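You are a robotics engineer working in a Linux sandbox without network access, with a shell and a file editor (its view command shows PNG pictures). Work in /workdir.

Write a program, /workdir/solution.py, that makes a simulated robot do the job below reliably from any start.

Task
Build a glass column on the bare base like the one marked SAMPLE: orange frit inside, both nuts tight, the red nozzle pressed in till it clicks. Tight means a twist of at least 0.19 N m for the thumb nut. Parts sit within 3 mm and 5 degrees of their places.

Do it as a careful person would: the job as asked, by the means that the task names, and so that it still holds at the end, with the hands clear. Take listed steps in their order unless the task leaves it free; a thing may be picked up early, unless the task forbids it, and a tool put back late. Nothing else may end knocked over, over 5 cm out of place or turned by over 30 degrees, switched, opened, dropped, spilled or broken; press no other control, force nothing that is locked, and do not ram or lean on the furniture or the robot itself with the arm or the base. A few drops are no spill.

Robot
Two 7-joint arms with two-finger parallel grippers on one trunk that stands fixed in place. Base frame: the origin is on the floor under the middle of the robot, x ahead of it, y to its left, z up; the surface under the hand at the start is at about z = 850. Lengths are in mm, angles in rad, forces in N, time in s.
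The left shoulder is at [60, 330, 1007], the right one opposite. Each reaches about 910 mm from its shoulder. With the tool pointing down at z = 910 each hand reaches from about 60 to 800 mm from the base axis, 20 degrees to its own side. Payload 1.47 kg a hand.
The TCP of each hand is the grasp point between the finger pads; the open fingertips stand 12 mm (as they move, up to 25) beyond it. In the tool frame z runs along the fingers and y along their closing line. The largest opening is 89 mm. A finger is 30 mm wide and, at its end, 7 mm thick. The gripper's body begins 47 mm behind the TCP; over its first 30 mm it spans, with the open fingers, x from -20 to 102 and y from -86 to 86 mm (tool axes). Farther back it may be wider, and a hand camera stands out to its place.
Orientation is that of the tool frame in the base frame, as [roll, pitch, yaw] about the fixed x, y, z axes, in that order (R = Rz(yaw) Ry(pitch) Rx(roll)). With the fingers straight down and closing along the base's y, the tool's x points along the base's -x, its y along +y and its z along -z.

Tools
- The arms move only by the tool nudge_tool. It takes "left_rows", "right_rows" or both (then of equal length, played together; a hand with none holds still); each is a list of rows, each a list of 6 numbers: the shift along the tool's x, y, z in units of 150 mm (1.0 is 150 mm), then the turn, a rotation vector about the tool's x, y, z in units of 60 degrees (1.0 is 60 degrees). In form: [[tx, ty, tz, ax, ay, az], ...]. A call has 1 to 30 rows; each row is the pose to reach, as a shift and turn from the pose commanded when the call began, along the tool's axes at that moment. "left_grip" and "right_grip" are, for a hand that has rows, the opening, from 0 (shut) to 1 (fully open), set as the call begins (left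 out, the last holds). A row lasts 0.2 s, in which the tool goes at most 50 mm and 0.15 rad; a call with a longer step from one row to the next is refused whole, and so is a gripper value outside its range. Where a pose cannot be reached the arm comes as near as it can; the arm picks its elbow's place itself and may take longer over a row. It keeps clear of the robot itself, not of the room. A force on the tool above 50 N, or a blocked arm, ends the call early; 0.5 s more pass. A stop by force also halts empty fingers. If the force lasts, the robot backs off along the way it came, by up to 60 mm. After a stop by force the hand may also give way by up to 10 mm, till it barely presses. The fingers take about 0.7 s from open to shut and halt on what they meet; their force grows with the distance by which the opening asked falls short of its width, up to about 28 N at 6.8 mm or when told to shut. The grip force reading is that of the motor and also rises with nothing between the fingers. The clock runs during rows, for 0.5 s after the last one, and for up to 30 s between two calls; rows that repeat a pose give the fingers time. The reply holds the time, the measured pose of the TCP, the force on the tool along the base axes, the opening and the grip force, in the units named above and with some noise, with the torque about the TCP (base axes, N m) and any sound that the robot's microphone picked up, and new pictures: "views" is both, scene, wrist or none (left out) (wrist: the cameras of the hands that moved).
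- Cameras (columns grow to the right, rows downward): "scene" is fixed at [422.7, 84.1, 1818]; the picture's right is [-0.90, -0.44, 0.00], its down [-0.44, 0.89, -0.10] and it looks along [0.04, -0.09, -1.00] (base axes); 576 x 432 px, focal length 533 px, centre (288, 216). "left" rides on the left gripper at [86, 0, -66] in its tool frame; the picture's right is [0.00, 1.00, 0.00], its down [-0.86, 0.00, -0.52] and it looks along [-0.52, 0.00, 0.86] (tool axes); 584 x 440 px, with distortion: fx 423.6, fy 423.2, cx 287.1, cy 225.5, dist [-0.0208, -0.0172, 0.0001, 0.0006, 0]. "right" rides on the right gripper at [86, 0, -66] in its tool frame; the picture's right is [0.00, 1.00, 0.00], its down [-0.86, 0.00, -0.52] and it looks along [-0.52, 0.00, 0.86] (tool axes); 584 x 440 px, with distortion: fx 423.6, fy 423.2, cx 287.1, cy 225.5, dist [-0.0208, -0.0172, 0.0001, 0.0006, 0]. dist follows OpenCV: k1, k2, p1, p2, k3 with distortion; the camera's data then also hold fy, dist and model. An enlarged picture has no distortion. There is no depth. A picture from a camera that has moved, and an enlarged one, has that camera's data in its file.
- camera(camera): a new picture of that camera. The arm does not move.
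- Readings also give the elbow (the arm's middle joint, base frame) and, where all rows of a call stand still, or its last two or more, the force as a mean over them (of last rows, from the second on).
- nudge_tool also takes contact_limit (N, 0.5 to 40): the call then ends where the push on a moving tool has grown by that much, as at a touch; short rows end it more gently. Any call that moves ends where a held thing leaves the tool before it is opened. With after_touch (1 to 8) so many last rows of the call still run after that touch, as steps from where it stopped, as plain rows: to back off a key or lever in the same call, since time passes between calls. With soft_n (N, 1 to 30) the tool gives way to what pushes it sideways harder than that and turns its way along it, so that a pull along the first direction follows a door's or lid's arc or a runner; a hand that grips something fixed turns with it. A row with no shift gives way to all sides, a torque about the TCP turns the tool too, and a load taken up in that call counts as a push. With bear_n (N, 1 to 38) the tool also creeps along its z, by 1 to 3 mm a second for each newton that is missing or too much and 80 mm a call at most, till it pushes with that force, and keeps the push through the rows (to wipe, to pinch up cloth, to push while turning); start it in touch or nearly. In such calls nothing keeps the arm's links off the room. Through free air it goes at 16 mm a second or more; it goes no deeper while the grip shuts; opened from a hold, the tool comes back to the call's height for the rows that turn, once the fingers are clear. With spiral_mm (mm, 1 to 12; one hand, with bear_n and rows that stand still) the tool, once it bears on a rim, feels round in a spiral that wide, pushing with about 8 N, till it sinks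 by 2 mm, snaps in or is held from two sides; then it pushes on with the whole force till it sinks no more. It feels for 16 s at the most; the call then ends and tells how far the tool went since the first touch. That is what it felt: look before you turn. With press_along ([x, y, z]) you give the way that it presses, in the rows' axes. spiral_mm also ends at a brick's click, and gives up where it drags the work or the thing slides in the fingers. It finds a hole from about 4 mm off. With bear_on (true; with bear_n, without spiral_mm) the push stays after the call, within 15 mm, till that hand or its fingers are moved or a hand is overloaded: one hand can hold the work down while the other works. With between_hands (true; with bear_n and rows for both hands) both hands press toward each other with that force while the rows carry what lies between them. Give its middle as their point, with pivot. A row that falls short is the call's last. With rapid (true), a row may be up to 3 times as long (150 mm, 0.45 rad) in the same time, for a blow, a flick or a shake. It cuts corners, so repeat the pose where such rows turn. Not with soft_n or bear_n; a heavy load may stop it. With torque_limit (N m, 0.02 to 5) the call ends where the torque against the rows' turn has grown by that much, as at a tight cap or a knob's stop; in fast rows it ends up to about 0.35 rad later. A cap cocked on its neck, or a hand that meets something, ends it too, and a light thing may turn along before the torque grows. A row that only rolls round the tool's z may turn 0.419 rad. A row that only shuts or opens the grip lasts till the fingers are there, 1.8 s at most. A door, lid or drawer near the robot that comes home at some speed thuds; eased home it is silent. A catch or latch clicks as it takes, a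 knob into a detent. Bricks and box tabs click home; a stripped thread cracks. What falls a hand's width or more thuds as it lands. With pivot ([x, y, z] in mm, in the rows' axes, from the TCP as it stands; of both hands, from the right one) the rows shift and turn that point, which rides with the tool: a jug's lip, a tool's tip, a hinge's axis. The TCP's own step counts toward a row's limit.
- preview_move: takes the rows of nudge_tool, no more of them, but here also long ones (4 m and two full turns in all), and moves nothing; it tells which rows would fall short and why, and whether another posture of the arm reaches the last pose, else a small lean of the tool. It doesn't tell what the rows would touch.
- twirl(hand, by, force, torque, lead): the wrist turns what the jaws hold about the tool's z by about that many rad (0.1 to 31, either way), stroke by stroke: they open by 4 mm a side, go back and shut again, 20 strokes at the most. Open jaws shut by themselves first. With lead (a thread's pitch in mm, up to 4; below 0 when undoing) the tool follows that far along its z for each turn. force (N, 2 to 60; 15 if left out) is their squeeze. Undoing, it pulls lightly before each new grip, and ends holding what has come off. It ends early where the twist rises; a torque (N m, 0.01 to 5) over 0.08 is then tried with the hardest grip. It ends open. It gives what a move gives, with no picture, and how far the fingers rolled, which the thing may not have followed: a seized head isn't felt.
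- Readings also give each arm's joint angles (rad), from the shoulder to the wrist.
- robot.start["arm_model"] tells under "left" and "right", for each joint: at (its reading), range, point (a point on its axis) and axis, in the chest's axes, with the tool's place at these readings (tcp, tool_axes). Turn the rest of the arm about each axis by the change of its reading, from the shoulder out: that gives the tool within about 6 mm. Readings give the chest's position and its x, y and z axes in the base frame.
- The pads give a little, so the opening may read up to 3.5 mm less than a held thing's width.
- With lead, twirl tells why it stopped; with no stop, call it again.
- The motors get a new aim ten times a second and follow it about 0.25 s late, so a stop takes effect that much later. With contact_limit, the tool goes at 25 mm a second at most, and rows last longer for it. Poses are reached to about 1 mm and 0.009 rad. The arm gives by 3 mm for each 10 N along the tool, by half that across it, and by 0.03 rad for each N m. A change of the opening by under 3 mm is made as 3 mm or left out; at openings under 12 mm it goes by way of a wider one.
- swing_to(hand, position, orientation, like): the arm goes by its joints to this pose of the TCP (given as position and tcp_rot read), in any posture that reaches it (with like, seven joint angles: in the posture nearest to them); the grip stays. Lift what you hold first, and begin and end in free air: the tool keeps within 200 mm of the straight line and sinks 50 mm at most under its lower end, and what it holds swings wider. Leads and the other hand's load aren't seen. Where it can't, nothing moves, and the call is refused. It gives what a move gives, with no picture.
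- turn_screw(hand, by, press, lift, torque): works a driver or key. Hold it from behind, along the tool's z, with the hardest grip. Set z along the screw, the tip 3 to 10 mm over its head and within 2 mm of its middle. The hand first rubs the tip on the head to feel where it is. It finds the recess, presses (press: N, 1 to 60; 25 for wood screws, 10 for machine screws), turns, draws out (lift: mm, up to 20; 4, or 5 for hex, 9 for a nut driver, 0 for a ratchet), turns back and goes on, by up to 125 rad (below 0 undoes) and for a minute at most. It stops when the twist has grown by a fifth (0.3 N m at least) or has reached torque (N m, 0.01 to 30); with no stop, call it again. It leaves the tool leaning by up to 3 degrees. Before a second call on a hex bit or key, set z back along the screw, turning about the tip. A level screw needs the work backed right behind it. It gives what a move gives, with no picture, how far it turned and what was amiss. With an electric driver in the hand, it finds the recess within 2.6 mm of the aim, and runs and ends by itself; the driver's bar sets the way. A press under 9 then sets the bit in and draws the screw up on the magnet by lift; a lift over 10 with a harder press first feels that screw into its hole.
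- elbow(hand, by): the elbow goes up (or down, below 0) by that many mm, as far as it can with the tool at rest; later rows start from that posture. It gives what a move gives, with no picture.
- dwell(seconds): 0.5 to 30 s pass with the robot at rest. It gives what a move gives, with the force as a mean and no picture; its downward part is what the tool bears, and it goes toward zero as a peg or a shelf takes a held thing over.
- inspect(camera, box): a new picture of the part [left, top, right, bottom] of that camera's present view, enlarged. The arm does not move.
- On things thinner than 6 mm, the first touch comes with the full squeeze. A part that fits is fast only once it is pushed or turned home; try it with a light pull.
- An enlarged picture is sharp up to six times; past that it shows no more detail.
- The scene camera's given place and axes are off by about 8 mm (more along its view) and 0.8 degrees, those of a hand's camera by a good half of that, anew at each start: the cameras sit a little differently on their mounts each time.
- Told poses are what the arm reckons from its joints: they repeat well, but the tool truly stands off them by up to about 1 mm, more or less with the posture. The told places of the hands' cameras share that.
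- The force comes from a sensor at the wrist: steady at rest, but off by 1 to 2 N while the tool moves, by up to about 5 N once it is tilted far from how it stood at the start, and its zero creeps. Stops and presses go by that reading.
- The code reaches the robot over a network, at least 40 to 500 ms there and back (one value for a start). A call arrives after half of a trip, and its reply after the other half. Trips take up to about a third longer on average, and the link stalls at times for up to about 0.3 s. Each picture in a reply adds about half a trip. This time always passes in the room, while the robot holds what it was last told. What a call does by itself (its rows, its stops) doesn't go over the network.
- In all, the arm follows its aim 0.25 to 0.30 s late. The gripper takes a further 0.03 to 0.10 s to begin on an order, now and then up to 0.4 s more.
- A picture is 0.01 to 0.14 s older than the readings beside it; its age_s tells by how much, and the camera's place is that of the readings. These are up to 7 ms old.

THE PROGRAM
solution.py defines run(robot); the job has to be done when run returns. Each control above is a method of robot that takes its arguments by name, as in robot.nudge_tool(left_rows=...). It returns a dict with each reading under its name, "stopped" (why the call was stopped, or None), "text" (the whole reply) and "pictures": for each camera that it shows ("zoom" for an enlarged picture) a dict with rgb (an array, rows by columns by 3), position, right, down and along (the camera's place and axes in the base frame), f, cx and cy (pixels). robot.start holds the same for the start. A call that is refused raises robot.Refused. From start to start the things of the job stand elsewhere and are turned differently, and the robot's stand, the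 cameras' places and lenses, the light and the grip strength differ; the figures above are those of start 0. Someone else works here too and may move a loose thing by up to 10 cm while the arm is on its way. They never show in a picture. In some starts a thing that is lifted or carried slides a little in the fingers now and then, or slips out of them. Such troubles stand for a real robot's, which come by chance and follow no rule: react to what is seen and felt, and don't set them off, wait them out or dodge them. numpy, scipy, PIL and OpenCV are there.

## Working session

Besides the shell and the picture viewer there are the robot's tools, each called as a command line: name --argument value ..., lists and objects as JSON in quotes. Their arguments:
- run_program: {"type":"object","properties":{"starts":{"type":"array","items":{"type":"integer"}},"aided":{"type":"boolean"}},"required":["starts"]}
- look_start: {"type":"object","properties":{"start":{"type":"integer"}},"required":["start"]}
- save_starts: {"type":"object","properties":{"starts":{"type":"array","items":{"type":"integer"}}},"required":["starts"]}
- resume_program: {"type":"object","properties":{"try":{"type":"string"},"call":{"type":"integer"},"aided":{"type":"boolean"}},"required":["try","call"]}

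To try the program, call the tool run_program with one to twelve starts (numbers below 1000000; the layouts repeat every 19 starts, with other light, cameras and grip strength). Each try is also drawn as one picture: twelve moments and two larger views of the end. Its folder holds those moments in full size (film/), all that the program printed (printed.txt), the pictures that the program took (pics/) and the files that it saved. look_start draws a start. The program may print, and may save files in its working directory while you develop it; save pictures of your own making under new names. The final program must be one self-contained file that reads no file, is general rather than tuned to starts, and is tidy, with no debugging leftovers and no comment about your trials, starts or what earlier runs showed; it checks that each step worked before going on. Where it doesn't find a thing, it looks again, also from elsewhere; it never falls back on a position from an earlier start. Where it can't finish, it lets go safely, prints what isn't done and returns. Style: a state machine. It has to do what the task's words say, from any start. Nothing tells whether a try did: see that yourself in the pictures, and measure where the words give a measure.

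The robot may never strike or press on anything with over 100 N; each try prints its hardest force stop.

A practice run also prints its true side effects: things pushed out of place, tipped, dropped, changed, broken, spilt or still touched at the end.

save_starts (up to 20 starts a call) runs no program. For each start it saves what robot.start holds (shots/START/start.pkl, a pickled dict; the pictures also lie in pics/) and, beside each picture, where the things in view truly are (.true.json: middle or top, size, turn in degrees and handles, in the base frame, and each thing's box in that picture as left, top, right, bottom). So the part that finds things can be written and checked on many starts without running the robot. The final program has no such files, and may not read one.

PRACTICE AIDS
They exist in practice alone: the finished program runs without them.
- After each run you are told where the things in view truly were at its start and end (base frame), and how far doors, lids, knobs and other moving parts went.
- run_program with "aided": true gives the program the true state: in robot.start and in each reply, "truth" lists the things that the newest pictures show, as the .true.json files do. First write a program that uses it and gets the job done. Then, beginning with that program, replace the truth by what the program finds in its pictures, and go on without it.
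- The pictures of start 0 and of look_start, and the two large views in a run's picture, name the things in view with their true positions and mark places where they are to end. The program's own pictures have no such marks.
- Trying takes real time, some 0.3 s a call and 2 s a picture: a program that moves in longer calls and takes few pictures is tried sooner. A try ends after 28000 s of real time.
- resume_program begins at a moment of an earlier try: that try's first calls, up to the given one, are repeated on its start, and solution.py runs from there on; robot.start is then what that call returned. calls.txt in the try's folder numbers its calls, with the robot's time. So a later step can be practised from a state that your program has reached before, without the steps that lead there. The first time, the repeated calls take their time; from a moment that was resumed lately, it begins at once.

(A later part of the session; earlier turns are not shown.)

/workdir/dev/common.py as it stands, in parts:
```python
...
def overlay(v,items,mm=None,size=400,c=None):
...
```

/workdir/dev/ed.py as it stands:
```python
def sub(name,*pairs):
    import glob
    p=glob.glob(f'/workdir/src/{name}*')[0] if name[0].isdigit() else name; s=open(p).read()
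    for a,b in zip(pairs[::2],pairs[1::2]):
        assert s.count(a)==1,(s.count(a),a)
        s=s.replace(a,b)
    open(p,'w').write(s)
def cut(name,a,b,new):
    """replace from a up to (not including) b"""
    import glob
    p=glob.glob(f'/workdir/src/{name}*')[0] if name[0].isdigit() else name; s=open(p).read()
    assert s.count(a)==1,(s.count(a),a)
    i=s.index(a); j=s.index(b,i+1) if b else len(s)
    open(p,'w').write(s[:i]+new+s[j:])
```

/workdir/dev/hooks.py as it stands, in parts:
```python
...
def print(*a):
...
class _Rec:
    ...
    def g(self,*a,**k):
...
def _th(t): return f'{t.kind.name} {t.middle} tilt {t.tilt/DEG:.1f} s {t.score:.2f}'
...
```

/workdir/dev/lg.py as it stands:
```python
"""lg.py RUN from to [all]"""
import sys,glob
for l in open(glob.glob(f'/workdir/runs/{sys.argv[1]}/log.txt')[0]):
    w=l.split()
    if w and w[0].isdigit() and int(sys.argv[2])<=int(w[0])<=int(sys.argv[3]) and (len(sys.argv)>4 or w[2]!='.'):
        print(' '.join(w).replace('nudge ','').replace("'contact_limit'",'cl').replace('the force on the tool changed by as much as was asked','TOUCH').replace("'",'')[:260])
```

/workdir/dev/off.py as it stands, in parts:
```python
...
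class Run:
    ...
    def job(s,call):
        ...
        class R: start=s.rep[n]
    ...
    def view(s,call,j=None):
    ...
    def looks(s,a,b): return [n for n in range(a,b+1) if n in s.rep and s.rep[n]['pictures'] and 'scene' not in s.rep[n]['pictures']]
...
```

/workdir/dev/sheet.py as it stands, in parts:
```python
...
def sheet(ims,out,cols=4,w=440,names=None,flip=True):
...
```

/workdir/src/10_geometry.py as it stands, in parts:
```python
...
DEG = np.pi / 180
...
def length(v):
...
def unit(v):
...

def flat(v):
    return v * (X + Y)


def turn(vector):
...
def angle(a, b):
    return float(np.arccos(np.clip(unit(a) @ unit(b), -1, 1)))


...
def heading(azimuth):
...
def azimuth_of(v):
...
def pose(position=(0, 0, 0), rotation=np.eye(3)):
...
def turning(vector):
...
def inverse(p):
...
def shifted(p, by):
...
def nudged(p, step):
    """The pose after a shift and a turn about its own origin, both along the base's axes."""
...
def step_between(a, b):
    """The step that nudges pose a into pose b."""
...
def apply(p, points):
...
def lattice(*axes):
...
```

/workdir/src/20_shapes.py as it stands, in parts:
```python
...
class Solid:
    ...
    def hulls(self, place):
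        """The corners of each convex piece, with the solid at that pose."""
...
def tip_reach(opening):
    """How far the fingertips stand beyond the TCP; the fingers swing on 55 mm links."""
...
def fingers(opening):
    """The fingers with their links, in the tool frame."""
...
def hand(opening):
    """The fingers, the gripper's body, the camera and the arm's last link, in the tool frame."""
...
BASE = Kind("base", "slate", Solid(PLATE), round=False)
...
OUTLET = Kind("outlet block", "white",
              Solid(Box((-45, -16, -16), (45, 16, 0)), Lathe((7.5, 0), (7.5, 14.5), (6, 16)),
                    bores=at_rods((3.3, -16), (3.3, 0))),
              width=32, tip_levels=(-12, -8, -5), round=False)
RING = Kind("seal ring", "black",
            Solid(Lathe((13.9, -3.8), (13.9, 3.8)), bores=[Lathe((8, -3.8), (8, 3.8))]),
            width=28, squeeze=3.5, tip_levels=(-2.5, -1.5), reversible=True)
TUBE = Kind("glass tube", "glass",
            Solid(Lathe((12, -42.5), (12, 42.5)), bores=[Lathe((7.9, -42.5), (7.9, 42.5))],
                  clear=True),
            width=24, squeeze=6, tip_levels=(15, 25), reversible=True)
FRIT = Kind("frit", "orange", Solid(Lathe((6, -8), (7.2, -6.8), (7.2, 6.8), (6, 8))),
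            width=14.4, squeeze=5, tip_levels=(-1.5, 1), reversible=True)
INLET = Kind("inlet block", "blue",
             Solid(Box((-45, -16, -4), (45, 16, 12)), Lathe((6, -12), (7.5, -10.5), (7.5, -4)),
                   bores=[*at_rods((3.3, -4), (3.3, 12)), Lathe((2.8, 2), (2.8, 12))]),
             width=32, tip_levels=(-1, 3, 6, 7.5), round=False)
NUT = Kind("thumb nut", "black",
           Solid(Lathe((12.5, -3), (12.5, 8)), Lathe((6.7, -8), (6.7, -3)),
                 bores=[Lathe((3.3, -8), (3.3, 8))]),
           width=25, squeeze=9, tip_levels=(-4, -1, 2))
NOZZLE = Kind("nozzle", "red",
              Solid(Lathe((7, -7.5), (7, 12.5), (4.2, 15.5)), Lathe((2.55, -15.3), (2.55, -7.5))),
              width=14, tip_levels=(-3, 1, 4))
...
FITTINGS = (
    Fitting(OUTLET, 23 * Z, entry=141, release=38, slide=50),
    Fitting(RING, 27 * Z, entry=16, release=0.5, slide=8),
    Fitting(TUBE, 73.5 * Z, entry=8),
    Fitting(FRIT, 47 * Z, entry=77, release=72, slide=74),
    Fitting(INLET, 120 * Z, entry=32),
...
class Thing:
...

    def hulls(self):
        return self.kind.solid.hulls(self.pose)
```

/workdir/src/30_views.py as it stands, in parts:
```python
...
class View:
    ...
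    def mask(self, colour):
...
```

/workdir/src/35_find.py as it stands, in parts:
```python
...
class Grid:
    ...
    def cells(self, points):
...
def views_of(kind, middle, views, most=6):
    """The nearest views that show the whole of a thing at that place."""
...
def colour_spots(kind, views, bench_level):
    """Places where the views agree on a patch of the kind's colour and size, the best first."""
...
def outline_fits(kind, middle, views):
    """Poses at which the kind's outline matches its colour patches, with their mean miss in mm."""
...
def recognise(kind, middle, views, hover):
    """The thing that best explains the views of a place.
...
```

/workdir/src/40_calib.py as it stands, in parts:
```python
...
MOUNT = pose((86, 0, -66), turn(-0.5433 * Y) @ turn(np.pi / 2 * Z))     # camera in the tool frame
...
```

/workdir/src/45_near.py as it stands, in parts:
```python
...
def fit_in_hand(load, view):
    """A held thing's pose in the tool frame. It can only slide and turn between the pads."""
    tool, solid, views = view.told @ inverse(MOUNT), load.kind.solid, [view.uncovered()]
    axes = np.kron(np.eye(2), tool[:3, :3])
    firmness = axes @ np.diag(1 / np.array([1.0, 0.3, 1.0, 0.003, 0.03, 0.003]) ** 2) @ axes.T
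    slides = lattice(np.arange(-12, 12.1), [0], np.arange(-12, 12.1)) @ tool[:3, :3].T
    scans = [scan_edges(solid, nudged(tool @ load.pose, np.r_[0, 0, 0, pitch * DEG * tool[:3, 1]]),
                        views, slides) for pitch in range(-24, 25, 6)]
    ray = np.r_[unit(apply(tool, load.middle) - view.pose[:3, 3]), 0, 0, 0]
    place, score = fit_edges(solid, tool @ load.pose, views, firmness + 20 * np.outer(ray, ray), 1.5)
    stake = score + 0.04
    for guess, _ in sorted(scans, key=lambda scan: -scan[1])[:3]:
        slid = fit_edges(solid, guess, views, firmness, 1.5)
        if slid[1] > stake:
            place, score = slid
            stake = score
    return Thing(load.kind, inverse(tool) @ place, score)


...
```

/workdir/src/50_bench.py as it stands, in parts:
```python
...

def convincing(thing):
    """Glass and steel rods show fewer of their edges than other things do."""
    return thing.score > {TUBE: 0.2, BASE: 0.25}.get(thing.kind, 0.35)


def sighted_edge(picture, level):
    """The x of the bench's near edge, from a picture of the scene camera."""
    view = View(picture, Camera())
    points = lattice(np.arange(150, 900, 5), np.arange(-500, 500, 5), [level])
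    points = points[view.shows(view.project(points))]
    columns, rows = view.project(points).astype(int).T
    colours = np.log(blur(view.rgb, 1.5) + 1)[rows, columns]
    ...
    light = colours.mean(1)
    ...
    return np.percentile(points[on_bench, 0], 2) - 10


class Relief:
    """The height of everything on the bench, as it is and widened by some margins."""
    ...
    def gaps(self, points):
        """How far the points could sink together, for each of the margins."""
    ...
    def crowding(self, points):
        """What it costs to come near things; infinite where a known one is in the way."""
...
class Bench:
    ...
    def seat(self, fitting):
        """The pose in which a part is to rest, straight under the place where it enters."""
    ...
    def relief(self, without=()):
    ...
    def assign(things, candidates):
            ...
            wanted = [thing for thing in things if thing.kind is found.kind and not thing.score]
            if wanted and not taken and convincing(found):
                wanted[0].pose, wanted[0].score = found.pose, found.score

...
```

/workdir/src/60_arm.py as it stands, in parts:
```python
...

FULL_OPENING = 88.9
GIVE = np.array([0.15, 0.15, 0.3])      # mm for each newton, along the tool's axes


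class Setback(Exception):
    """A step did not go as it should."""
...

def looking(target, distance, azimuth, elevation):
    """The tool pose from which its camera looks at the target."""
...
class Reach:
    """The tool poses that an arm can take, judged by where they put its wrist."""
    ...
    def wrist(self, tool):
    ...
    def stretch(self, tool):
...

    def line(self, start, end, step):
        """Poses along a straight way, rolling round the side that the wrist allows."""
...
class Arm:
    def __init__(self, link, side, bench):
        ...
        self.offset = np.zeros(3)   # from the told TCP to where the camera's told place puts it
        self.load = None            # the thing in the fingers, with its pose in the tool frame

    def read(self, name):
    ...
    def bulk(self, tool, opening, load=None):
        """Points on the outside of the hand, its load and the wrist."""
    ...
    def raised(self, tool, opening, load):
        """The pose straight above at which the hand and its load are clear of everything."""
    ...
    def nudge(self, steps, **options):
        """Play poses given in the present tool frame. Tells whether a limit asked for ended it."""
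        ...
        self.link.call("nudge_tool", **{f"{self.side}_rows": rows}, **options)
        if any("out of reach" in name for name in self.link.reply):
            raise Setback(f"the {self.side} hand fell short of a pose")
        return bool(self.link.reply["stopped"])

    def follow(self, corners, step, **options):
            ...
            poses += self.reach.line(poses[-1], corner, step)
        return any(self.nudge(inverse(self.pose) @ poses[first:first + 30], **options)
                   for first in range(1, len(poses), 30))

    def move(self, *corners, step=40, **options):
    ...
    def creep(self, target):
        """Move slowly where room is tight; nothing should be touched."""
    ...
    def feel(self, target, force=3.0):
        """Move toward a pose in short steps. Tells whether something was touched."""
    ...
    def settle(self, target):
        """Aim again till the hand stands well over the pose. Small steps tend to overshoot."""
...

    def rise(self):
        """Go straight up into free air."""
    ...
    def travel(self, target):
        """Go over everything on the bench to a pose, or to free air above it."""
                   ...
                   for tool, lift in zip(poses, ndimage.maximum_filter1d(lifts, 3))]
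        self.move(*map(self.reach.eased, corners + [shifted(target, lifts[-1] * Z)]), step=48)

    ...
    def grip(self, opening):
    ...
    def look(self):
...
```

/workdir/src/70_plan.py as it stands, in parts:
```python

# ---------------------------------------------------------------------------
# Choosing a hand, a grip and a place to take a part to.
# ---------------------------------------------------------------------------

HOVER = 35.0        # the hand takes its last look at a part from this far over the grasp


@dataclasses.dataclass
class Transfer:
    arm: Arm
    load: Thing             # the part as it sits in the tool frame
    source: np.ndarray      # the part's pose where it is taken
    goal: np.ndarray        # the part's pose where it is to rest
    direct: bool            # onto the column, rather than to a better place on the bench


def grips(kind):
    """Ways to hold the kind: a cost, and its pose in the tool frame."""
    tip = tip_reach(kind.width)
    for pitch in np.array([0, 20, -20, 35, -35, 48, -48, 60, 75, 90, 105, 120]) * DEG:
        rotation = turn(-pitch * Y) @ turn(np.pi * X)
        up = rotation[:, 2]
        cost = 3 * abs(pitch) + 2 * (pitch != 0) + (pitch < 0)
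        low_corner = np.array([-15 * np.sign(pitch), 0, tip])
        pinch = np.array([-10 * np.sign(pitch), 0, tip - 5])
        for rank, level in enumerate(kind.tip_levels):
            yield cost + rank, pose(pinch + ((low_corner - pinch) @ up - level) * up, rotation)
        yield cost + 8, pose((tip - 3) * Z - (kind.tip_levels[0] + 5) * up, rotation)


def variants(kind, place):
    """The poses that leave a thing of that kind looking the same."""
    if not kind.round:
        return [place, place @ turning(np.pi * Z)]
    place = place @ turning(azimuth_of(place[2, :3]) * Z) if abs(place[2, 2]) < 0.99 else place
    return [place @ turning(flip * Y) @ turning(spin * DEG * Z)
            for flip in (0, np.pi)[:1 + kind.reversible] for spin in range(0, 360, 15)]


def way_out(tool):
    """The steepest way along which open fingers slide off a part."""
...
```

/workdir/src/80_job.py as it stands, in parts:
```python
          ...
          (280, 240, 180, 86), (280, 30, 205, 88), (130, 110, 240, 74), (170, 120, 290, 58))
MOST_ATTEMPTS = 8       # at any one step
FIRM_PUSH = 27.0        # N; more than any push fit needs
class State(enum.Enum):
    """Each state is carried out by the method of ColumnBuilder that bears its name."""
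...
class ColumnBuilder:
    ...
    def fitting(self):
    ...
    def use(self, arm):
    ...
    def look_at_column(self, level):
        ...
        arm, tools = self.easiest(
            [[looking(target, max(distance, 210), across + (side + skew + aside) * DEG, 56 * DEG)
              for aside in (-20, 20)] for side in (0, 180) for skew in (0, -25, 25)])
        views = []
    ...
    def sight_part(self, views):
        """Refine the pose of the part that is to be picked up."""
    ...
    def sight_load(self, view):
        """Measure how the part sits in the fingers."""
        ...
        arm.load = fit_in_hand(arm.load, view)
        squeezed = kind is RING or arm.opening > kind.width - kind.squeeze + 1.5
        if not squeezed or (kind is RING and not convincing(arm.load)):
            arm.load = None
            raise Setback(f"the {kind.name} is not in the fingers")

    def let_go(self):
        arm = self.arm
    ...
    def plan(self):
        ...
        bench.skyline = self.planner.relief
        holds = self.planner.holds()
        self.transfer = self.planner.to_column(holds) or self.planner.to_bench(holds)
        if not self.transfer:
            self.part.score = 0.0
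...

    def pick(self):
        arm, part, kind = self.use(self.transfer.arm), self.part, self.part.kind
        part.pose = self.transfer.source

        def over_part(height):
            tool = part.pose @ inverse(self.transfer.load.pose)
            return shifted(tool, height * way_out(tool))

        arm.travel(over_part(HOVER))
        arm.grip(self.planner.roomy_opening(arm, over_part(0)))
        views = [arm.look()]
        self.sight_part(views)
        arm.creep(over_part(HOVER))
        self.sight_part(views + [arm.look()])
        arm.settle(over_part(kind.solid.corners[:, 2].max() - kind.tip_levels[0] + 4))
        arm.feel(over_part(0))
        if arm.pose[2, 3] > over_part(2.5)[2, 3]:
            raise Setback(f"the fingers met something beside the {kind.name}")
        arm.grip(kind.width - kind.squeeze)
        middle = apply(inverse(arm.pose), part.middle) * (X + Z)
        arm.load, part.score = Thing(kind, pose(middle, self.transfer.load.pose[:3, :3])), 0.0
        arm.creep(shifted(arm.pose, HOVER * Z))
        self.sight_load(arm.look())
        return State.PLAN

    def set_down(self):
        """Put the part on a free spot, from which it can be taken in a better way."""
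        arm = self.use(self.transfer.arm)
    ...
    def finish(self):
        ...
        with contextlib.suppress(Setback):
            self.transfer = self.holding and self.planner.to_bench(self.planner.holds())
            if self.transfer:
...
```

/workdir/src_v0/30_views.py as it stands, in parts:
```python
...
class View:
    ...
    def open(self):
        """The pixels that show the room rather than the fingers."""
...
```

```bash
cd /workdir; python3 dev/lg.py 024_start4 44 52 a | cut -c1-220; python3 dev/lg.py 024_start4 87 87 | grep stock | cut -c1-100; grep stock runs/024_start4/log.txt | cut -c1-700 | sed -n 1,2p; python3 dev/lg.py 024_start6 205 210 a | cut -c1-220; grep -h -B1 "fell short" runs/024_*/log.txt | grep nudge | awk '{print}' | cut -c1-260 | sed -n '1,5p;11,12p'
```

```text
44 122 . r 13 {cl: 5} p [626.4, -132.4, 912.8] F [0.1, 0.0, -0.3] Mz 0.0 w 46.0 0.0
45 123 . r 1 {views: wrist} p [626.3, -132.4, 913.1] F [0.2, 0.0, -0.3] Mz 0.0 w 46.0 0.1
45 123 part outlet block [ 627.3 -132.3 865.5] tilt 0.0 s 0.70 raw 0.70 err [ 1.3 -0.3 -0.5] ttilt 0
46 124 . r 1 {cl: 5} p [626.6, -132.1, 909.7] F [0.2, -0.3, -0.1] Mz 0.01 w 46.0 0.1
47 129 . r 22 {cl: 3.0} p [626.1, -132.3, 877.1] F [0.3, 0.2, 0.0] Mz 0.0 w 46.0 0.1
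48 130 . r 1 {right_grip: 0.28} p [626.1, -132.4, 877.4] F [0.1, -0.1, 0.2] Mz 0.0 w 31.9 21.5
49 132 . r 4 {cl: 5} p [625.8, -132.0, 912.3] F [0.0, -0.2, -0.9] Mz 0.0 w 31.9 22.6
50 133 . r 1 {views: wrist} p [625.9, -131.9, 912.1] F [-0.1, -0.1, -0.7] Mz 0.01 w 31.9 21.9
50 133 hand outlet block [-0.4 -0.1 12.1] moved [-0.3 -0.1 -0.3] pitch -1.1 s 0.68 err [ 1.1 -0.4 -0.6] ttilt 0
50 133 PLAN 0
50 133 plan right outlet block direct pitch 1 [-0.4 -0.1 12.1]
50 133 INSERT 0
51 135 . r 14 p [572.5, -93.8, 1067.9] F [0.6, -0.2, -0.3] Mz 0.01 w 24.9 0.1 row 6 (right hand): the held thing left the tool
51 135 !! INSERT: the right hand was stopped in row 6 (right hand): the held thing left the tool; the commanded pose is now the measured one
51 135 RECOVER 0
52 136 . r 1 {views: wrist} p [572.2, -93.7, 1068.0] F [0.2, 0.0, -0.5] Mz 0.01 w 24.9 0.0
52 136 hand outlet block [ 0. -0.1 12.5] moved [ 0.4 -0. 0.5] pitch -0.1 s 0.11 err [-60.8 39.3 190.1] ttilt 90
52 136 !! RECOVER: the outlet block is not in the fingers
52 136 RECOVER 0
52 136 PLAN 0
52 136 SEARCH 0
87 206 stock level 850.8 edge 385.0 | base [411.2 55.8 858.2] tilt 0.0 s 0.56 | base [ 601.1 -320.7 
 39    76  stock level 850.8 edge 385.0 | base [410.9  55.5 858.6] tilt 0.0 s 0.67 | base [ 601.  -320.7  859. ] tilt 0.0 s 0.49 | parts board [549.7 162.8 857.8] tilt 0.0 s 0.83 | outlet block [ 626.  -132.2  867.1] tilt 0.0 s 0.43 | seal ring [415.4 -49.4 856.7] tilt 0.0 s 0.61 | glass tube [ 528.1 -179.7  892.5] tilt 0.0 s 0.30 | frit [567.7  58.6 859.4] tilt 0.0 s 0.63 | inlet block [470.  268.  861.6] tilt 0.0 s 0.69 | thumb nut [634.7  23.7 859.2] tilt 0.0 s 0.77 | thumb nut [603.  -45.2 858.4] tilt 0.0 s 0.67 | nozzle [433.7 208.  866.1] tilt 0.0 s 0.80
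 87   206  stock level 850.8 edge 385.0 | base [411.2  55.8 858.2] tilt 0.0 s 0.56 | base [ 601.1 -320.7  856.9] tilt 0.0 s 0.51 | parts board [549.7 162.7 858.3] tilt 0.0 s 0.73 | outlet block [ 627.3 -132.3  865.5] tilt 0.0 s 0.00 | seal ring [415.1 -49.6 856.4] tilt 0.0 s 0.62 | glass tube [ 527.  -181.9  893. ] tilt 0.0 s 0.28 | frit [567.6  58.6 860.1] tilt 0.0 s 0.65 | inlet block [470.6 267.4 863.4] tilt 0.0 s 0.67 | thumb nut [634.4  23.8 859.5] tilt 0.0 s 0.74 | thumb nut [602.7 -46.  859. ] tilt 0.0 s 0.65 | nozzle [433.8 208.  866.4] tilt 0.0 s 0.79
205 506 . l 11 {cl: 3.0} p [695.3, -1.8, 883.8] F [-0.9, 0.2, 0.9] Mz 0.03 w 39.2 0.2
206 508 . l 1 {left_grip: 0.18} p [695.4, -1.8, 883.8] F [-1.0, 0.1, 0.7] Mz 0.04 w 24.4 27.9
207 511 . l 4 {cl: 5} p [695.0, -2.2, 918.3] F [-0.9, 0.0, 0.6] Mz 0.03 w 24.4 27.6
208 512 . l 1 {views: wrist} p [695.0, -2.2, 918.2] F [-0.9, 0.0, 0.6] Mz 0.03 w 24.4 27.5
208 512 hand thumb nut [-13.4 -0.1 25.6] moved [-2.6 -0.1 2.7] pitch -0.0 s 0.62 err [ 0.5 -0.4 -2.8] ttilt 1
208 512 PLAN 5
208 512 plan left thumb nut direct pitch 20 [-13.4 -0.1 25.6]
208 512 INSERT 5
209 515 . l 10 p [571.3, -49.8, 1084.5] F [-1.3, -0.3, 0.4] Mz 0.05 w 15.9 0.1 row 9 (left hand): the held thing left the tool {heard: thud}
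209 515 !! INSERT: the left hand was stopped in row 9 (left hand): the held thing left the tool; the commanded pose is now the measured one
209 515 RECOVER 5
210 516 . l 1 {views: wrist} p [571.3, -49.9, 1084.3] F [-0.9, -0.2, 0.7] Mz 0.03 w 15.9 0.1
210 516 hand thumb nut [-24.3 -0.3 33.8] moved [-10.9 -0.3 8.2] pitch 11.9 s 0.30 err [-39. -13. 186.8] ttilt 0
210 516 !! RECOVER: the thumb nut is not in the fingers
210 516 RECOVER 5
210 516 PLAN 5
210 516 plan left thumb nut direct pitch 48 [-12.3 0. 21.9]
210 516 PICK 5
 99   249    . nudge l 9  p [663.9, 68.1, 1159.4] F [0.3, 0.1, 0.3] Mz 0.01 w 88.9 0.0  {' as far as the arm can': 'row 8 (row 8: joint 1 at its end (1 is at the shoulder); short by 16.0 mm and 0.035 rad)'}
144   363    . nudge l 9  p [675.8, 66.4, 1159.3] F [0.2, 0.2, 0.5] Mz -0.02 w 88.9 0.0  {' as far as the arm can': 'row 6 (row 6: joint 1 at its end (1 is at the shoulder); short by 4.0 mm and 0.017 rad)'}
172   422    . nudge r 9  p [629.9, -31.5, 1160.3] F [0.3, 0.3, -1.5] Mz -0.02 w 24.9 0.0  {' as far as the arm can': 'row 7 (row 7: joint 1 at its end (1 is at the shoulder); short by 20.0 mm and 0.035 rad)'}
184   448    . nudge l 9  p [623.0, 27.7, 1161.4] F [-0.1, -0.1, 0.5] Mz -0.01 w 88.9 0.1  {' as far as the arm can': 'row 7 (row 7: joint 1 at its end (1 is at the shoulder); short by 12.0 mm and 0.017 rad)'}
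240   582    . nudge l 17  p [511.8, -70.4, 1105.3] F [-0.7, -0.1, 0.3] Mz 0.01 w 39.2 0.1  {' as far as the arm can': 'row 14 (row 14: joint 1 at its end (1 is at the shoulder); short by 2.0 mm and 0.07 rad)'}
 54   151    . nudge r 4  p [668.7, -97.6, 1052.9] F [0.3, -0.2, -0.4] Mz 0.01 w 31.9 17.1  {' as far as the arm can': 'row 1 (row 1: joint 1 at its end (1 is at the shoulder); short by 7.0 mm and 0.0 rad)'}
```

```bash
cd /workdir; python3 - <<'E'
exec(open('/workdir/dev/off.py').read())
np.set_printoptions(precision=2)
r=Run('024_start4'); m=r.rep[0]['arm_model']
for s in('left','right'):
    print({k:np.round(v,2).tolist() for k,v in m[s].items()})
for run,n,s in(('024_start4',99,'left'),('024_start4',172,'right'),('024_start6',240,'left'),('024_start6',239,'left'),('024_start7',54,'right'),('024_start7',53,'right')):
    d=Run(run).rep[n]; T=pose(d[s+'_position'],Rotation.from_euler('xyz',d[s+'_tcp_rot']).as_matrix()); R=Reach(np.array([60,330*(1 if s=='left' else -1),1007.]))
    print(d[s+'_joint angles'],T[:3,3],T[:3,2],'wrist',R.wrist(T)-R.shoulder,round(R.stretch(T)),'elbow',d[s+'_elbow'])
print([ (k,v) for k,v in Run('024_start6').rep[240].items() if 'reach' in k or 'joints' in k])
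E
```

```text
Traceback (most recent call last):
  File "<stdin>", line 5, in <module>
numpy._core._exceptions._UFuncOutputCastingError: Cannot cast ufunc 'multiply' output from dtype('float64') to dtype('bool') with casting rule 'same_kind'
```

```bash
cd /workdir; python3 - <<'E'
exec(open('/workdir/dev/off.py').read())
np.set_printoptions(precision=2)
r=Run('024_start4'); m=r.rep[0]['arm_model']
for s in('left','right'): print(m[s])
for run,n,s in(('024_start4',99,'left'),('024_start4',172,'right'),('024_start6',240,'left'),('024_start6',239,'left'),('024_start7',54,'right'),('024_start7',53,'right')):
    d=Run(run).rep[n]; T=pose(d[s+'_position'],Rotation.from_euler('xyz',d[s+'_tcp_rot']).as_matrix()); R=Reach(np.array([60,330*(1 if s=='left' else -1),1007.]))
    print(d[s+'_joint angles'],T[:3,3],T[:3,2],'wrist',R.wrist(T)-R.shoulder,round(R.stretch(T)),'elbow',d[s+'_elbow'])
print([ (k,v) for k,v in Run('024_start6').rep[240].items() if 'reach' in k or 'joints' in k])
E
```

```text
{'at': [1.48981, -0.60528, -0.78522, 1.86, -0.41818, 1.72229, -2.40646], 'range': [[-3.05433, 3.05433], [-2.02458, 2.05949], [-3.05433, 3.05433], [-0.05236, 3.15905], [-3.05433, 3.05433], [-1.65806, 3.10669], [-3.05433, 3.05433]], 'point': [[60.0, 330.0, 0.0], [60.0, 330.0, 0.0], [46.5, 496.2, 240.9], [86.0, 468.8, 262.1], [350.4, 272.5, 383.8], [350.4, 272.5, 383.8], [406.8, 221.4, 286.9]], 'axis': [[0.0, 0.0, -1.0], [0.9967, 0.081, 0.0], [0.0461, -0.5672, -0.8223], [0.6578, 0.6367, -0.4023], [-0.7337, 0.6624, -0.1512], [0.6703, 0.7421, -0.001], [0.0005, 0.0009, 1.0]], 'slides': [False, False, False, False, False, False, False], 'tcp': [406.7, 221.3, 137.1], 'tool_axes': [[-1.0, -0.0006, 0.0005], [-0.0006, 1.0, -0.0009], [-0.0005, -0.0009, -1.0]]}
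{'at': [1.00723, -0.38746, -0.33737, 1.85947, -0.12444, 1.65003, -2.4569], 'range': [[-3.05433, 3.05433], [-2.02458, 2.05949], [-3.05433, 3.05433], [-0.05236, 3.15905], [-3.05433, 3.05433], [-1.65806, 3.10669], [-3.05433, 3.05433]], 'point': [[60.0, -330.0, 0.0], [60.0, -330.0, 0.0], [0.9, -423.6, 271.3], [40.1, -394.1, 290.0], [306.3, -189.9, 393.5], [306.3, -189.9, 393.5], [365.1, -141.9, 296.4]], 'axis': [[0.0, 0.0, 1.0], [-0.8454, 0.5342, 0.0], [-0.2019, -0.3194, 0.9259], [-0.6339, 0.7632, 0.1251], [0.7731, 0.6294, 0.0783], [-0.6314, 0.7755, 0.0013], [-0.0015, 0.0005, -1.0]], 'slides': [False, False, False, False, False, False, False], 'tcp': [364.9, -141.8, 146.6], 'tool_axes': [[-1.0, 0.0013, 0.0015], [0.0013, 1.0, 0.0005], [-0.0015, 0.0005, -1.0]]}
[3.061, -0.864, -1.585, 0.955, -1.47, 1.817, 1.229] [ 663.9   68.1 1159.4] [ 0.44  0.19 -0.88] wrist [ 430.4  -277.82  343.26] 617 elbow [287.2, 295.9, 1197.0]
[3.065, -0.824, -1.583, 1.033, -1.396, 1.806, 1.253] [ 629.9  -31.5 1160.3] [ 0.44 -0.16 -0.88] wrist [398.08 302.41 346.3 ] 608 elbow [279.0, -293.9, 1205.9]
[3.061, -0.846, -1.58, 1.148, -0.901, 1.702, 1.922] [ 511.8  -70.4 1105.3] [ 0.07 -0.12 -0.99] wrist [ 379.18 -320.1   332.96] 598 elbow [282.8, 295.0, 1200.8]
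[2.557, -1.063, -1.325, 1.929, -1.501, 1.038, 0.784] [ 524.8  -81.5 1063.4] [ 0.48 -0.46 -0.75] wrist [ 302.68 -261.23  190.28] 443 elbow [296.2, 426.1, 1161.0]
[3.058, -1.075, -1.55, 0.73, -1.246, 1.906, -1.007] [ 668.7  -97.6 1052.9] [ 0.04  0.02 -1.  ] wrist [528.92 199.99 289.56] 635 elbow [320.9, -298.9, 1147.2]
[3.058, -1.075, -1.55, 0.73, -1.246, 1.906, -1.007] [ 668.7  -97.6 1052.9] [ 0.04  0.02 -1.  ] wrist [528.92 199.99 289.56] 635 elbow [320.9, -298.9, 1147.2]
[('left hand out of reach, approached as far as the arm can', 'row 14 (row 14: joint 1 at its end (1 is at the shoulder); short by 2.0 mm and 0.07 rad)'), ("left joints allow a turn about the tool's z of", [4.887, -1.047])]
```

```bash
cd /workdir; python3 - <<'E'
exec(open('/workdir/dev/off.py').read())
r=Run('024_start4'); j=r.job(87); b=j.bench; V=[r.view(k,j) for k in r.looks(53,87)]
m=np.array([634,-133,866.]); print(colour_spots(OUTLET,V,b.level)[:8])
W=views_of(OUTLET,m,V); ims=[]
for v in W:
    ims.append(overlay(v,[],80,330,m)); u=copy.copy(v); u.rgb=np.dstack([v.mask('white')*np.uint8(255)]*2+[v.mask('grey')*np.uint8(255)]); ims.append(overlay(u,[],80,330,m))
sheet(ims[:12],'v/a.png',4,280)
for p,ms in outline_fits(OUTLET,m,W)[:5]: print(p[:3,3],p[:3,2],ms)
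print(_th(recognise(OUTLET,m,V,lambda k,p:apply(p,k.solid.corners)[:,2].min()-b.level)))
E
```

```text
[array([ 808.8, -323.8,  882.9]), array([ 638.8, -138.8,  883. ]), array([696.2, 508.8, 878.5]), array([998.8,  13.8, 886.1]), array([ 941.2, -113.8,  876.3]), array([ 593.8, -356.2,  881.3]), array([ 933.8, -288.8,  888.1]), array([ 998.8, -351.2,  868.3])]
[ 637.7 -133.3  876.3] [-0.3  0.9 -0.3] 2.1438904884432763
[ 634.4 -134.1  864.9] [-0.3  1.   0. ] 2.3334841081347815
[ 632.9 -129.9  870. ] [-0.2  0.9  0.3] 2.4534071105494992
[ 634.1 -142.3  867.6] [ 0.2 -0.9 -0.4] 2.4987301609640253
[ 638.1 -132.1  875.3] [-0.2  0.9  0.3] 2.5026211245952057
outlet block [ 634.3 -133.4  866.1] tilt 90.0 s 0.30
```

View /workdir/v/a.png

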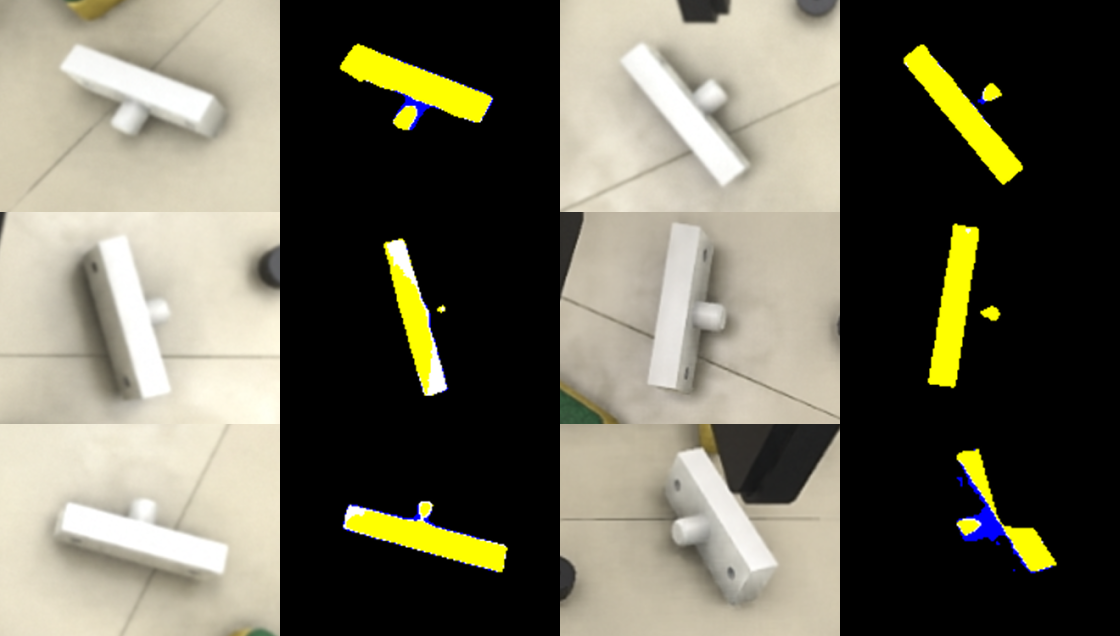

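```bash
cd /workdir; cp -r src src_v1; python3 - <<'E'
exec(open('dev/ed.py').read())
sub('10','''def flat(v):''','''def dot(a, b):
    return (a * b).sum(-1)


def flat(v):''','float(np.arccos(np.clip(unit(a) @ unit(b), -1, 1)))','np.arccos(np.clip(dot(unit(a), unit(b)), -1, 1))')
sub('20','''    def hulls(self):
        return self.kind.solid.hulls(self.pose)
''','''    def hulls(self):
        return self.kind.solid.hulls(self.pose)


@dataclasses.dataclass(eq=False)
class Load(Thing):
    """A thing in the fingers, with its pose in the tool frame."""
    width: float = 0.0
''')
sub('45','return Thing(load.kind, inverse(tool) @ place, score)','return dataclasses.replace(load, pose=inverse(tool) @ place, score=score)')
cut('60','def looking(','    def line(self','''def looking(target, distance, azimuth, elevation, roll=0.0):
    """The tool pose from which its camera looks at the target."""
    along = heading(azimuth) * np.cos(elevation) - Z * np.sin(elevation)
    right = turn(roll * along) @ heading(azimuth + np.pi / 2)
    camera = pose(target - distance * along, np.c_[right, np.cross(along, right), along])
    return camera @ inverse(MOUNT)


class Reach:
    """The tool poses that an arm can take, judged by where they put its wrist."""

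    UPPER_ARM, FOREARM, ELBOW_KINK, WRIST_BACK, WRIST_ASIDE = 298, 351, 10 * DEG, 247, 76

    def __init__(self, shoulder):
        self.shoulder = shoulder
        self.inward = heading(-85 * DEG * np.sign(shoulder[1]))     # the upper arm can't swing there

    def span(self, position, way):
        return position - self.WRIST_BACK * way - self.shoulder

    def outward(self, position, way):
        span = self.span(position, way)
        return unit(span - dot(span, way)[..., None] * way)

    def wrist(self, tool):
        position, way = tool[..., :3, 3], tool[..., :3, 2]
        return position - self.WRIST_BACK * way - self.WRIST_ASIDE * self.outward(position, way)

    def slack(self, tool):
        """How far the wrist is inside its range."""
        wrist = self.wrist(tool) - self.shoulder
        stretch = length(wrist)
        cosine = (stretch ** 2 + self.UPPER_ARM ** 2 - self.FOREARM ** 2) / (2 * stretch * self.UPPER_ARM)
        across = stretch * np.sin(np.arccos(np.clip(cosine, -1, 1)) + self.ELBOW_KINK)
        return np.min([self.UPPER_ARM + self.FOREARM - 9 - stretch, 3 * (stretch - 250),
                       across - 6 - wrist @ self.inward], axis=0)

    def roll(self, tool):
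        outward = self.outward(tool[..., :3, 3], tool[..., :3, 2])
        return np.arctan2(-dot(outward, tool[..., :3, 1]), dot(outward, tool[..., :3, 0]))

    def strain(self, tool):
        """How awkward a pose is, or each of several; infinite if it is out of reach."""
        position, way = tool[..., :3, 3], tool[..., :3, 2]
        slack, roll, lean = self.slack(tool), abs(self.roll(tool)), angle(way, -Z)
        bend = angle(way, self.span(position, way))
        possible = ((slack >= 0) & (roll + 0.55 * lean < 2.75) & (lean < 100 * DEG)
                    & (bend > 45 * DEG) & (bend < 160 * DEG))
        return np.where(possible, np.maximum(80 - slack, 0) / 60 + (roll / 2) ** 4 + 1.5 * lean, np.inf)

    def eased(self, tool):
        """The pose, leaning away from the shoulder as far as it must to be in reach."""
        for _ in range(45):
            if self.slack(tool) >= 0 or length(self.wrist(tool) - self.shoulder) < self.UPPER_ARM:
                break
            axis = unit(np.cross(tool[:3, 2], tool[:3, 3] - self.shoulder))
            tool = nudged(tool, np.r_[0, 0, 0, DEG * axis])
        return tool

''')
sub('60','''        if any("out of reach" in name for name in self.link.reply):
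            raise Setback(f"the {self.side} hand fell short of a pose")
''','','''        return any(self.nudge(inverse(self.pose) @ poses[first:first + 30], **options)
                   for first in range(1, len(poses), 30))
''','''        stopped = any(self.nudge(inverse(self.pose) @ poses[first:first + 30], **options)
                      for first in range(1, len(poses), 30))
        miss = step_between(self.pose, poses[-1])
        if not stopped and (length(miss[:3]) > 10 or length(miss[3:]) > 0.1):
            raise Setback(f"the {self.side} hand fell short of a pose")
        return stopped
''','''        self.load = None            # the thing in the fingers, with its pose in the tool frame
''','''        self.load = None
''','''        self.move(*map(self.reach.eased, corners + [shifted(target, lifts[-1] * Z)]), step=48)''',
'''        corners.append(shifted(target, lifts[-1] * Z))
        self.move(*map(self.reach.eased, corners), step=24 if self.load else 48)''',
'''    def rise(self):''','''    def free_way(self, tool, opening):
        """Points that the hand passes on its way to and from a pose."""
        return np.vstack([self.bulk(shifted(tool, 1.5 * Z), opening), self.bulk(backed_off(tool), opening)])

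    def rise(self):''',
'''def looking(target''','''def backed_off(tool, distance=HOVER):
    """The pose after the open fingers have slid off a part by the steepest way."""
    return shifted(tool, distance * unit(Z - tool[2, 1] * tool[:3, 1]))


def looking(target''','''FULL_OPENING = 88.9
''','''FULL_OPENING = 88.9
HOVER = 35.0                            # the hand takes its last look at a part from this far off
''')
open('src/70_plan.py','w').write('''

# ---------------------------------------------------------------------------
# Choosing a hand, a grip and a place to take a part to.
# ---------------------------------------------------------------------------

@dataclasses.dataclass
class Transfer:
    arm: Arm
    load: Load
    source: np.ndarray      # the part's pose where it is taken
    goal: np.ndarray        # the part's pose where it is to rest
    direct: bool            # onto the column, rather than to a better place on the bench


@functools.lru_cache(maxsize=None)
def grips(kind):
    """Ways to hold the kind, each with its cost, the cheapest first."""
    tip, ways = tip_reach(kind.width), []

    def add(cost, position, rotation, width=kind.width):
        ways.append((cost, Load(kind, pose(position, rotation), width=width)))

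    for degrees in range(-175, 181, 5):
        pitch = degrees * DEG
        rotation = turn(-pitch * Y) @ turn(np.pi * X)
        up = rotation[:, 2]
        cost = 3 * abs(pitch) + 2 * (pitch != 0) + (pitch < 0)
        if degrees in (0, 20, -20, 35, -35, 50, -50, 60, 75, 90):
            low_corner = np.array([-15 * np.sign(pitch), 0, tip])
            pinch = np.array([-10 * np.sign(pitch), 0, tip - 5])
            for rank, level in enumerate(kind.tip_levels):
                add(cost + rank, pinch + ((low_corner - pinch) @ up - level) * up, rotation)
        for aside, depth in lattice((0, -10, 10), (5, 2)):
            add(cost + 13 - depth, (aside, 0, tip - depth) - (kind.tip_levels[0] + 5) * up, rotation)
    if not kind.round:      # a block that lies on its side is taken by its thickness
        slab = kind.solid.pieces[0]
        for roll, end in lattice((-np.pi / 2, np.pi / 2), (-27, 27)):
            rotation = turn(roll * X)
            add(20, (end, 0, tip + 3) - rotation @ slab.middle, rotation, 2 * slab.half[2])
    return sorted(ways, key=lambda way: way[0])


def variants(kind, place):
    """The poses that leave a thing of that kind looking the same."""
    if not kind.round:
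        return [place, place @ turning(np.pi * Z)]
    place = place @ turning(azimuth_of(place[2, :3]) * Z) if abs(place[2, 2]) < 0.99 else place
    return [place @ turning(flip * Y) @ turning(spin * DEG * Z)
            for flip in (0, np.pi)[:1 + kind.reversible] for spin in range(0, 360, 15)]


class Planner:
    """Weighs transfers of one part against the bench as it is now."""

    def __init__(self, bench, arms, part, fitting):
        self.bench, self.arms, self.part, self.fitting = bench, arms, part, fitting
        self.kind = part.kind
        self.relief = bench.relief(without=[part])
        self.surroundings = bench.relief(without=[part, bench.base])

    def roomy_opening(self, arm, load, tool):
        """The widest opening round the part that leaves the fingers room."""
        def gap(extra):
            return self.relief.gaps(arm.bulk(tool, load.width + extra))[0]

        enough = min(gap(0) - 0.3, 1)
        return load.width + next((extra for extra in (14, 10, 7) if gap(extra + 4) > enough), 4)

    def pick_cost(self, arm, load, tool):
        return (arm.reach.strain(backed_off(tool)) / 10
                + self.relief.crowding(arm.free_way(tool, load.width + 5)))

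    def set_down_cost(self, arm, load, tool):
        return self.pick_cost(arm, load, shifted(tool, 4 * Z) if arm.load else tool)

    def insert_cost(self, arm, load, tool):
        low = shifted(tool, (self.fitting.slide if arm.load else self.fitting.release) * Z)
        shut, opened = (arm.bulk(low, load.width + extra) for extra in (0, 10))
        if load.width != self.kind.width or self.relief.gaps(shut)[0] < 0:
            return np.inf
        return (arm.reach.strain(arm.raised(tool, load.width, load))
                + 2 * (self.relief.gaps(opened)[0] < 0) + self.surroundings.crowding(opened))

    def cheapest(self, arm, load, places, cost):
        """The least cost of holding the part so at one of the places, and that place."""
        tools = np.array(places) @ inverse(load.pose)
        strains = arm.reach.strain(tools) + 3 * abs(tools[:, 2, 1])
        lowest = tools[:, 2, 3] + (tools[:, 2, :3] @ hand(round(load.width)).corners.T).min(1)
        strains[lowest < self.bench.level - (6 if arm.load else 1.5)] = np.inf
        least, best = np.inf, None
        for index in np.argsort(strains):
            total = strains[index] + (cost(arm, load, tools[index]) if strains[index] < least else 0)
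            if total < least:
                least, best = total, places[index]
        return least, best

    def best(self, sources, goals, direct):
        """The cheapest transfer from one of the sources, or else from the hand, to one of the goals."""
        holds = ([(cost, load, arm) for cost, load in grips(self.kind) for arm in self.arms]
                 if sources else [(0, arm.load, arm) for arm in self.arms if arm.load])
        least, best = np.inf, None
        for cost, load, arm in holds:
            if cost >= least:
                break
            picking, source = self.cheapest(arm, load, sources, self.pick_cost) if sources else (0, None)
            if cost + picking < least:
                putting, goal = self.cheapest(arm, load, goals,
                                              self.insert_cost if direct else self.set_down_cost)
                if cost + picking + putting < least:
                    least, best = cost + picking + putting, Transfer(arm, load, source, goal, direct)
        return best

    @functools.cached_property
    def free_spots(self):
        """The roomiest places on the bench that both hands reach."""
        level = self.bench.level
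        room = cv2.distanceTransform(np.uint8(self.relief.heights[..., 1] < level + 1), cv2.DIST_L2, 5)
        spots = lattice(self.bench.near_edge + np.arange(60, 300, 15), np.arange(-240, 241, 15), [level])
        farthest = np.max([length(flat(spots - arm.reach.shoulder)) for arm in self.arms], axis=0)
        room = room[tuple(Relief.GRID.cells(spots).astype(int).T)]
        worth = (np.minimum(room, 70) - 0.5 * np.maximum(farthest - 620, 0)
                 - 1000 * (room < self.kind.solid.radius + 3))
        return spots[np.argsort(-worth)[:3]]

    def resting_places(self, tilt):
        """Poses on the free spots, tilted by that rotation vector or by its opposite."""
        height = -apply(turning(tilt), self.kind.solid.corners)[:, 2].min()
        return [pose(spot + height * Z, turn(yaw * DEG * Z) @ turn(side * tilt))
                for spot in self.free_spots for yaw in range(0, 360, 30) for side in (-1, 1)]

    def to_column(self, sources):
        return self.best(sources, variants(self.kind, self.bench.seat(self.fitting)), True)

    def to_bench(self, sources):
        """Stand the part up, or lean it so that it falls that way; else lay it half way there."""
        tilts = [] if self.kind is NOZZLE else [0 * X] if self.kind.round else [0 * X, 50 * DEG * X]
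        transfers = (self.best(sources, self.resting_places(tilt), False)
                     for tilt in tilts + [90 * DEG * Y])
        return next(filter(None, transfers), None)

    def choose(self):
        held = any(arm.load for arm in self.arms)
        sources = [] if held else variants(self.kind, self.part.pose)
        return self.to_column(sources) or self.to_bench(sources)
''')
sub('80','''        holds = self.planner.holds()
        self.transfer = self.planner.to_column(holds) or self.planner.to_bench(holds)
''','''        self.transfer = self.planner.choose()
''','self.planner.to_bench(self.planner.holds())','self.planner.to_bench([])','MOST_ATTEMPTS = 8 ','MOST_ATTEMPTS = 12',
'arm.opening > kind.width - kind.squeeze + 1.5','arm.opening > arm.load.width - kind.squeeze + 1.5',
'''        arm.load = None
        arm.grip(self.planner.roomy_opening(arm, arm.pose))
        arm.creep(arm.reach.eased(shifted(arm.pose, HOVER * Z)))
''','''        arm.grip(self.planner.roomy_opening(arm, arm.load, arm.pose))
        arm.load = None
        arm.creep(arm.reach.eased(backed_off(arm.pose)))
''','''            [[looking(target, max(distance, 210), across + (side + skew + aside) * DEG, 56 * DEG)
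              for aside in (-20, 20)] for side in (0, 180) for skew in (0, -25, 25)])''',
'''            [[looking(target, max(distance, 190), across + (side + skew + aside) * DEG, 56 * DEG, roll)
              for aside in (-20, 20)]
             for side, skew, roll in lattice((0, 180), (0, -25, 25), np.arange(4) * np.pi / 2)])''')
cut('80','    def pick(self):','    def set_down(self):','''    def pick(self):
        arm, load, part = self.use(self.transfer.arm), self.transfer.load, self.part
        part.pose = self.transfer.source

        def over_part(distance):
            return backed_off(part.pose @ inverse(load.pose), distance)

        arm.travel(over_part(HOVER))
        arm.grip(self.planner.roomy_opening(arm, load, over_part(0)))
        views = [arm.look()]
        self.sight_part(views)
        arm.creep(over_part(HOVER))
        self.sight_part(views + [arm.look()])
        fingertips = apply(over_part(0), fingers(round(load.width)).corners)[:, 2].min()
        arm.settle(over_part(min(np.vstack(part.hulls())[:, 2].max() - fingertips + 4, HOVER)))
        arm.feel(over_part(0))
        if arm.pose[2, 3] > over_part(2.5)[2, 3]:
            raise Setback(f"the fingers met something beside the {part.kind.name}")
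        arm.grip(load.width - part.kind.squeeze)
        off = apply(inverse(arm.pose), part.middle) - load.middle
        arm.load = dataclasses.replace(load, pose=shifted(load.pose, off * (X + Z)))
        part.score = 0.0
        arm.creep(shifted(arm.pose, HOVER * Z))
        self.sight_load(arm.look())
        return State.PLAN

''')
cut('50','def convincing(thing):','def sighted_edge','''def convincing(thing, share=1.0):
    """Glass and steel rods show fewer of their edges than other things do."""
    return thing.score > share * {TUBE: 0.2, BASE: 0.25}.get(thing.kind, 0.35)


''')
sub('50','if wanted and not taken and convincing(found):','if wanted and not taken and convincing(found, 0.65):')
E
cat > dev/plan1.py <<'E'
"""planner on recorded benches with parts in odd attitudes"""
exec(open('/workdir/dev/off.py').read())
def show(P,t):
    if not t: return 'NONE'
    u=t.load.pose[:3,2]; a,b=(p@inverse(t.load.pose) for p in(t.source,t.goal)); g=apply(t.load.pose,(P.kind.tip_levels[0]+5)*Z)
    return f"{t.arm.side[0]} {'col' if t.direct else 'tilt%d'%round(angle(t.goal[:3,2],Z)/DEG)} p{np.arctan2(u[0],-u[2])/DEG:.0f} ({g[0]:.0f},{tip_reach(t.load.width)-g[2]:.0f}) lean {angle(a[:3,2],-Z)/DEG:.0f}/{angle(b[:3,2],-Z)/DEG:.0f}"
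ATT={OUTLET:[0*X,90*X,122*X,158*Y],RING:[0*X,90*Y],TUBE:[0*X,90*Y],FRIT:[0*X,90*Y],INLET:[0*X,39*X,90*X,180*X],NUT:[0*X,43*Y,90*Y,180*Y],NOZZLE:[0*X,90*Y]}
for run in sys.argv[1:]:
    r=Run(run); j=r.job(45); b=j.bench; print('==',run,b.base.middle)
    for fit in FITTINGS:
        part=[p for p in b.loose if p.kind is fit.kind][0]; p0=part.pose
        for a in ATT[fit.kind] if fit is not FITTINGS[5] else []:
            R=turn(1.0*Z)@turn(a*DEG); t0=time.time(); out=[]
            part.pose=pose(flat(p0[:3,3])+(b.level-(fit.kind.solid.corners@R.T)[:,2].min())*Z,R) if a.any() else p0
            for k in range(4):
                P=Planner(b,j.arms,part,fit); t=P.choose(); out.append(show(P,t))
                if not t or t.direct: break
                part.pose=t.goal
                if abs(part.tilt/DEG-50)<1: break
            print(f'{fit.kind.name[:6]:6s} {length(a):3.0f}',' > '.join(out),f'{time.time()-t0:.0f}s')
        b.loose.remove(part); b.fitted.append(fit)
E
(python3 dev/plan1.py 024_start1 > /tmp/a 2>&1 &  python3 dev/plan1.py 024_start4 > /tmp/b 2>&1; wait); cat /tmp/a /tmp/b
```

```text
== 024_start1 [ 626.3 -186.6  857.3]
Traceback (most recent call last):
  File "/workdir/dev/plan1.py", line 16, in <module>
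    P=Planner(b,j.arms,part,fit); t=P.choose(); out.append(show(P,t))
                                    ~~~~~~~~^^
  File "/workdir/src/70_plan.py", line 145, in choose
    return self.to_column(sources) or self.to_bench(sources)
           ~~~~~~~~~~~~~~^^^^^^^^^
  File "/workdir/src/70_plan.py", line 133, in to_column
    return self.best(sources, variants(self.kind, self.bench.seat(self.fitting)), True)
           ~~~~~~~~~^^^^^^^^^^^^^^^^^^^^^^^^^^^^^^^^^^^^^^^^^^^^^^^^^^^^^^^^^^^^^^^^^^^
  File "/workdir/src/70_plan.py", line 106, in best
    picking, source = self.cheapest(arm, load, sources, self.pick_cost) if sources else (0, None)
                      ~~~~~~~~~~~~~^^^^^^^^^^^^^^^^^^^^^^^^^^^^^^^^^^^^
  File "/workdir/src/70_plan.py", line 88, in cheapest
    strains = arm.reach.strain(tools) + 3 * abs(tools[:, 2, 1])
              ~~~~~~~~~~~~~~~~^^^^^^^
  File "/workdir/src/60_arm.py", line 70, in strain
    slack, roll, lean = self.slack(tool), abs(self.roll(tool)), angle(way, -Z)
                        ~~~~~~~~~~^^^^^^
  File "/workdir/src/60_arm.py", line 61, in slack
    across - 6 - wrist @ self.inward], axis=0)
                         ^^^^^^^^^^^
AttributeError: 'Reach' object has no attribute 'inward'
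== 024_start4 [410.9  55.5 858.6]
Traceback (most recent call last):
  File "/workdir/dev/plan1.py", line 16, in <module>
    P=Planner(b,j.arms,part,fit); t=P.choose(); out.append(show(P,t))
                                    ~~~~~~~~^^
  File "/workdir/src/70_plan.py", line 145, in choose
    return self.to_column(sources) or self.to_bench(sources)
           ~~~~~~~~~~~~~~^^^^^^^^^
  File "/workdir/src/70_plan.py", line 133, in to_column
    return self.best(sources, variants(self.kind, self.bench.seat(self.fitting)), True)
           ~~~~~~~~~^^^^^^^^^^^^^^^^^^^^^^^^^^^^^^^^^^^^^^^^^^^^^^^^^^^^^^^^^^^^^^^^^^^
  File "/workdir/src/70_plan.py", line 106, in best
    picking, source = self.cheapest(arm, load, sources, self.pick_cost) if sources else (0, None)
                      ~~~~~~~~~~~~~^^^^^^^^^^^^^^^^^^^^^^^^^^^^^^^^^^^^
  File "/workdir/src/70_plan.py", line 88, in cheapest
    strains = arm.reach.strain(tools) + 3 * abs(tools[:, 2, 1])
              ~~~~~~~~~~~~~~~~^^^^^^^
  File "/workdir/src/60_arm.py", line 70, in strain
    slack, roll, lean = self.slack(tool), abs(self.roll(tool)), angle(way, -Z)
                        ~~~~~~~~~~^^^^^^
  File "/workdir/src/60_arm.py", line 61, in slack
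    across - 6 - wrist @ self.inward], axis=0)
                         ^^^^^^^^^^^
AttributeError: 'Reach' object has no attribute 'inward'
```

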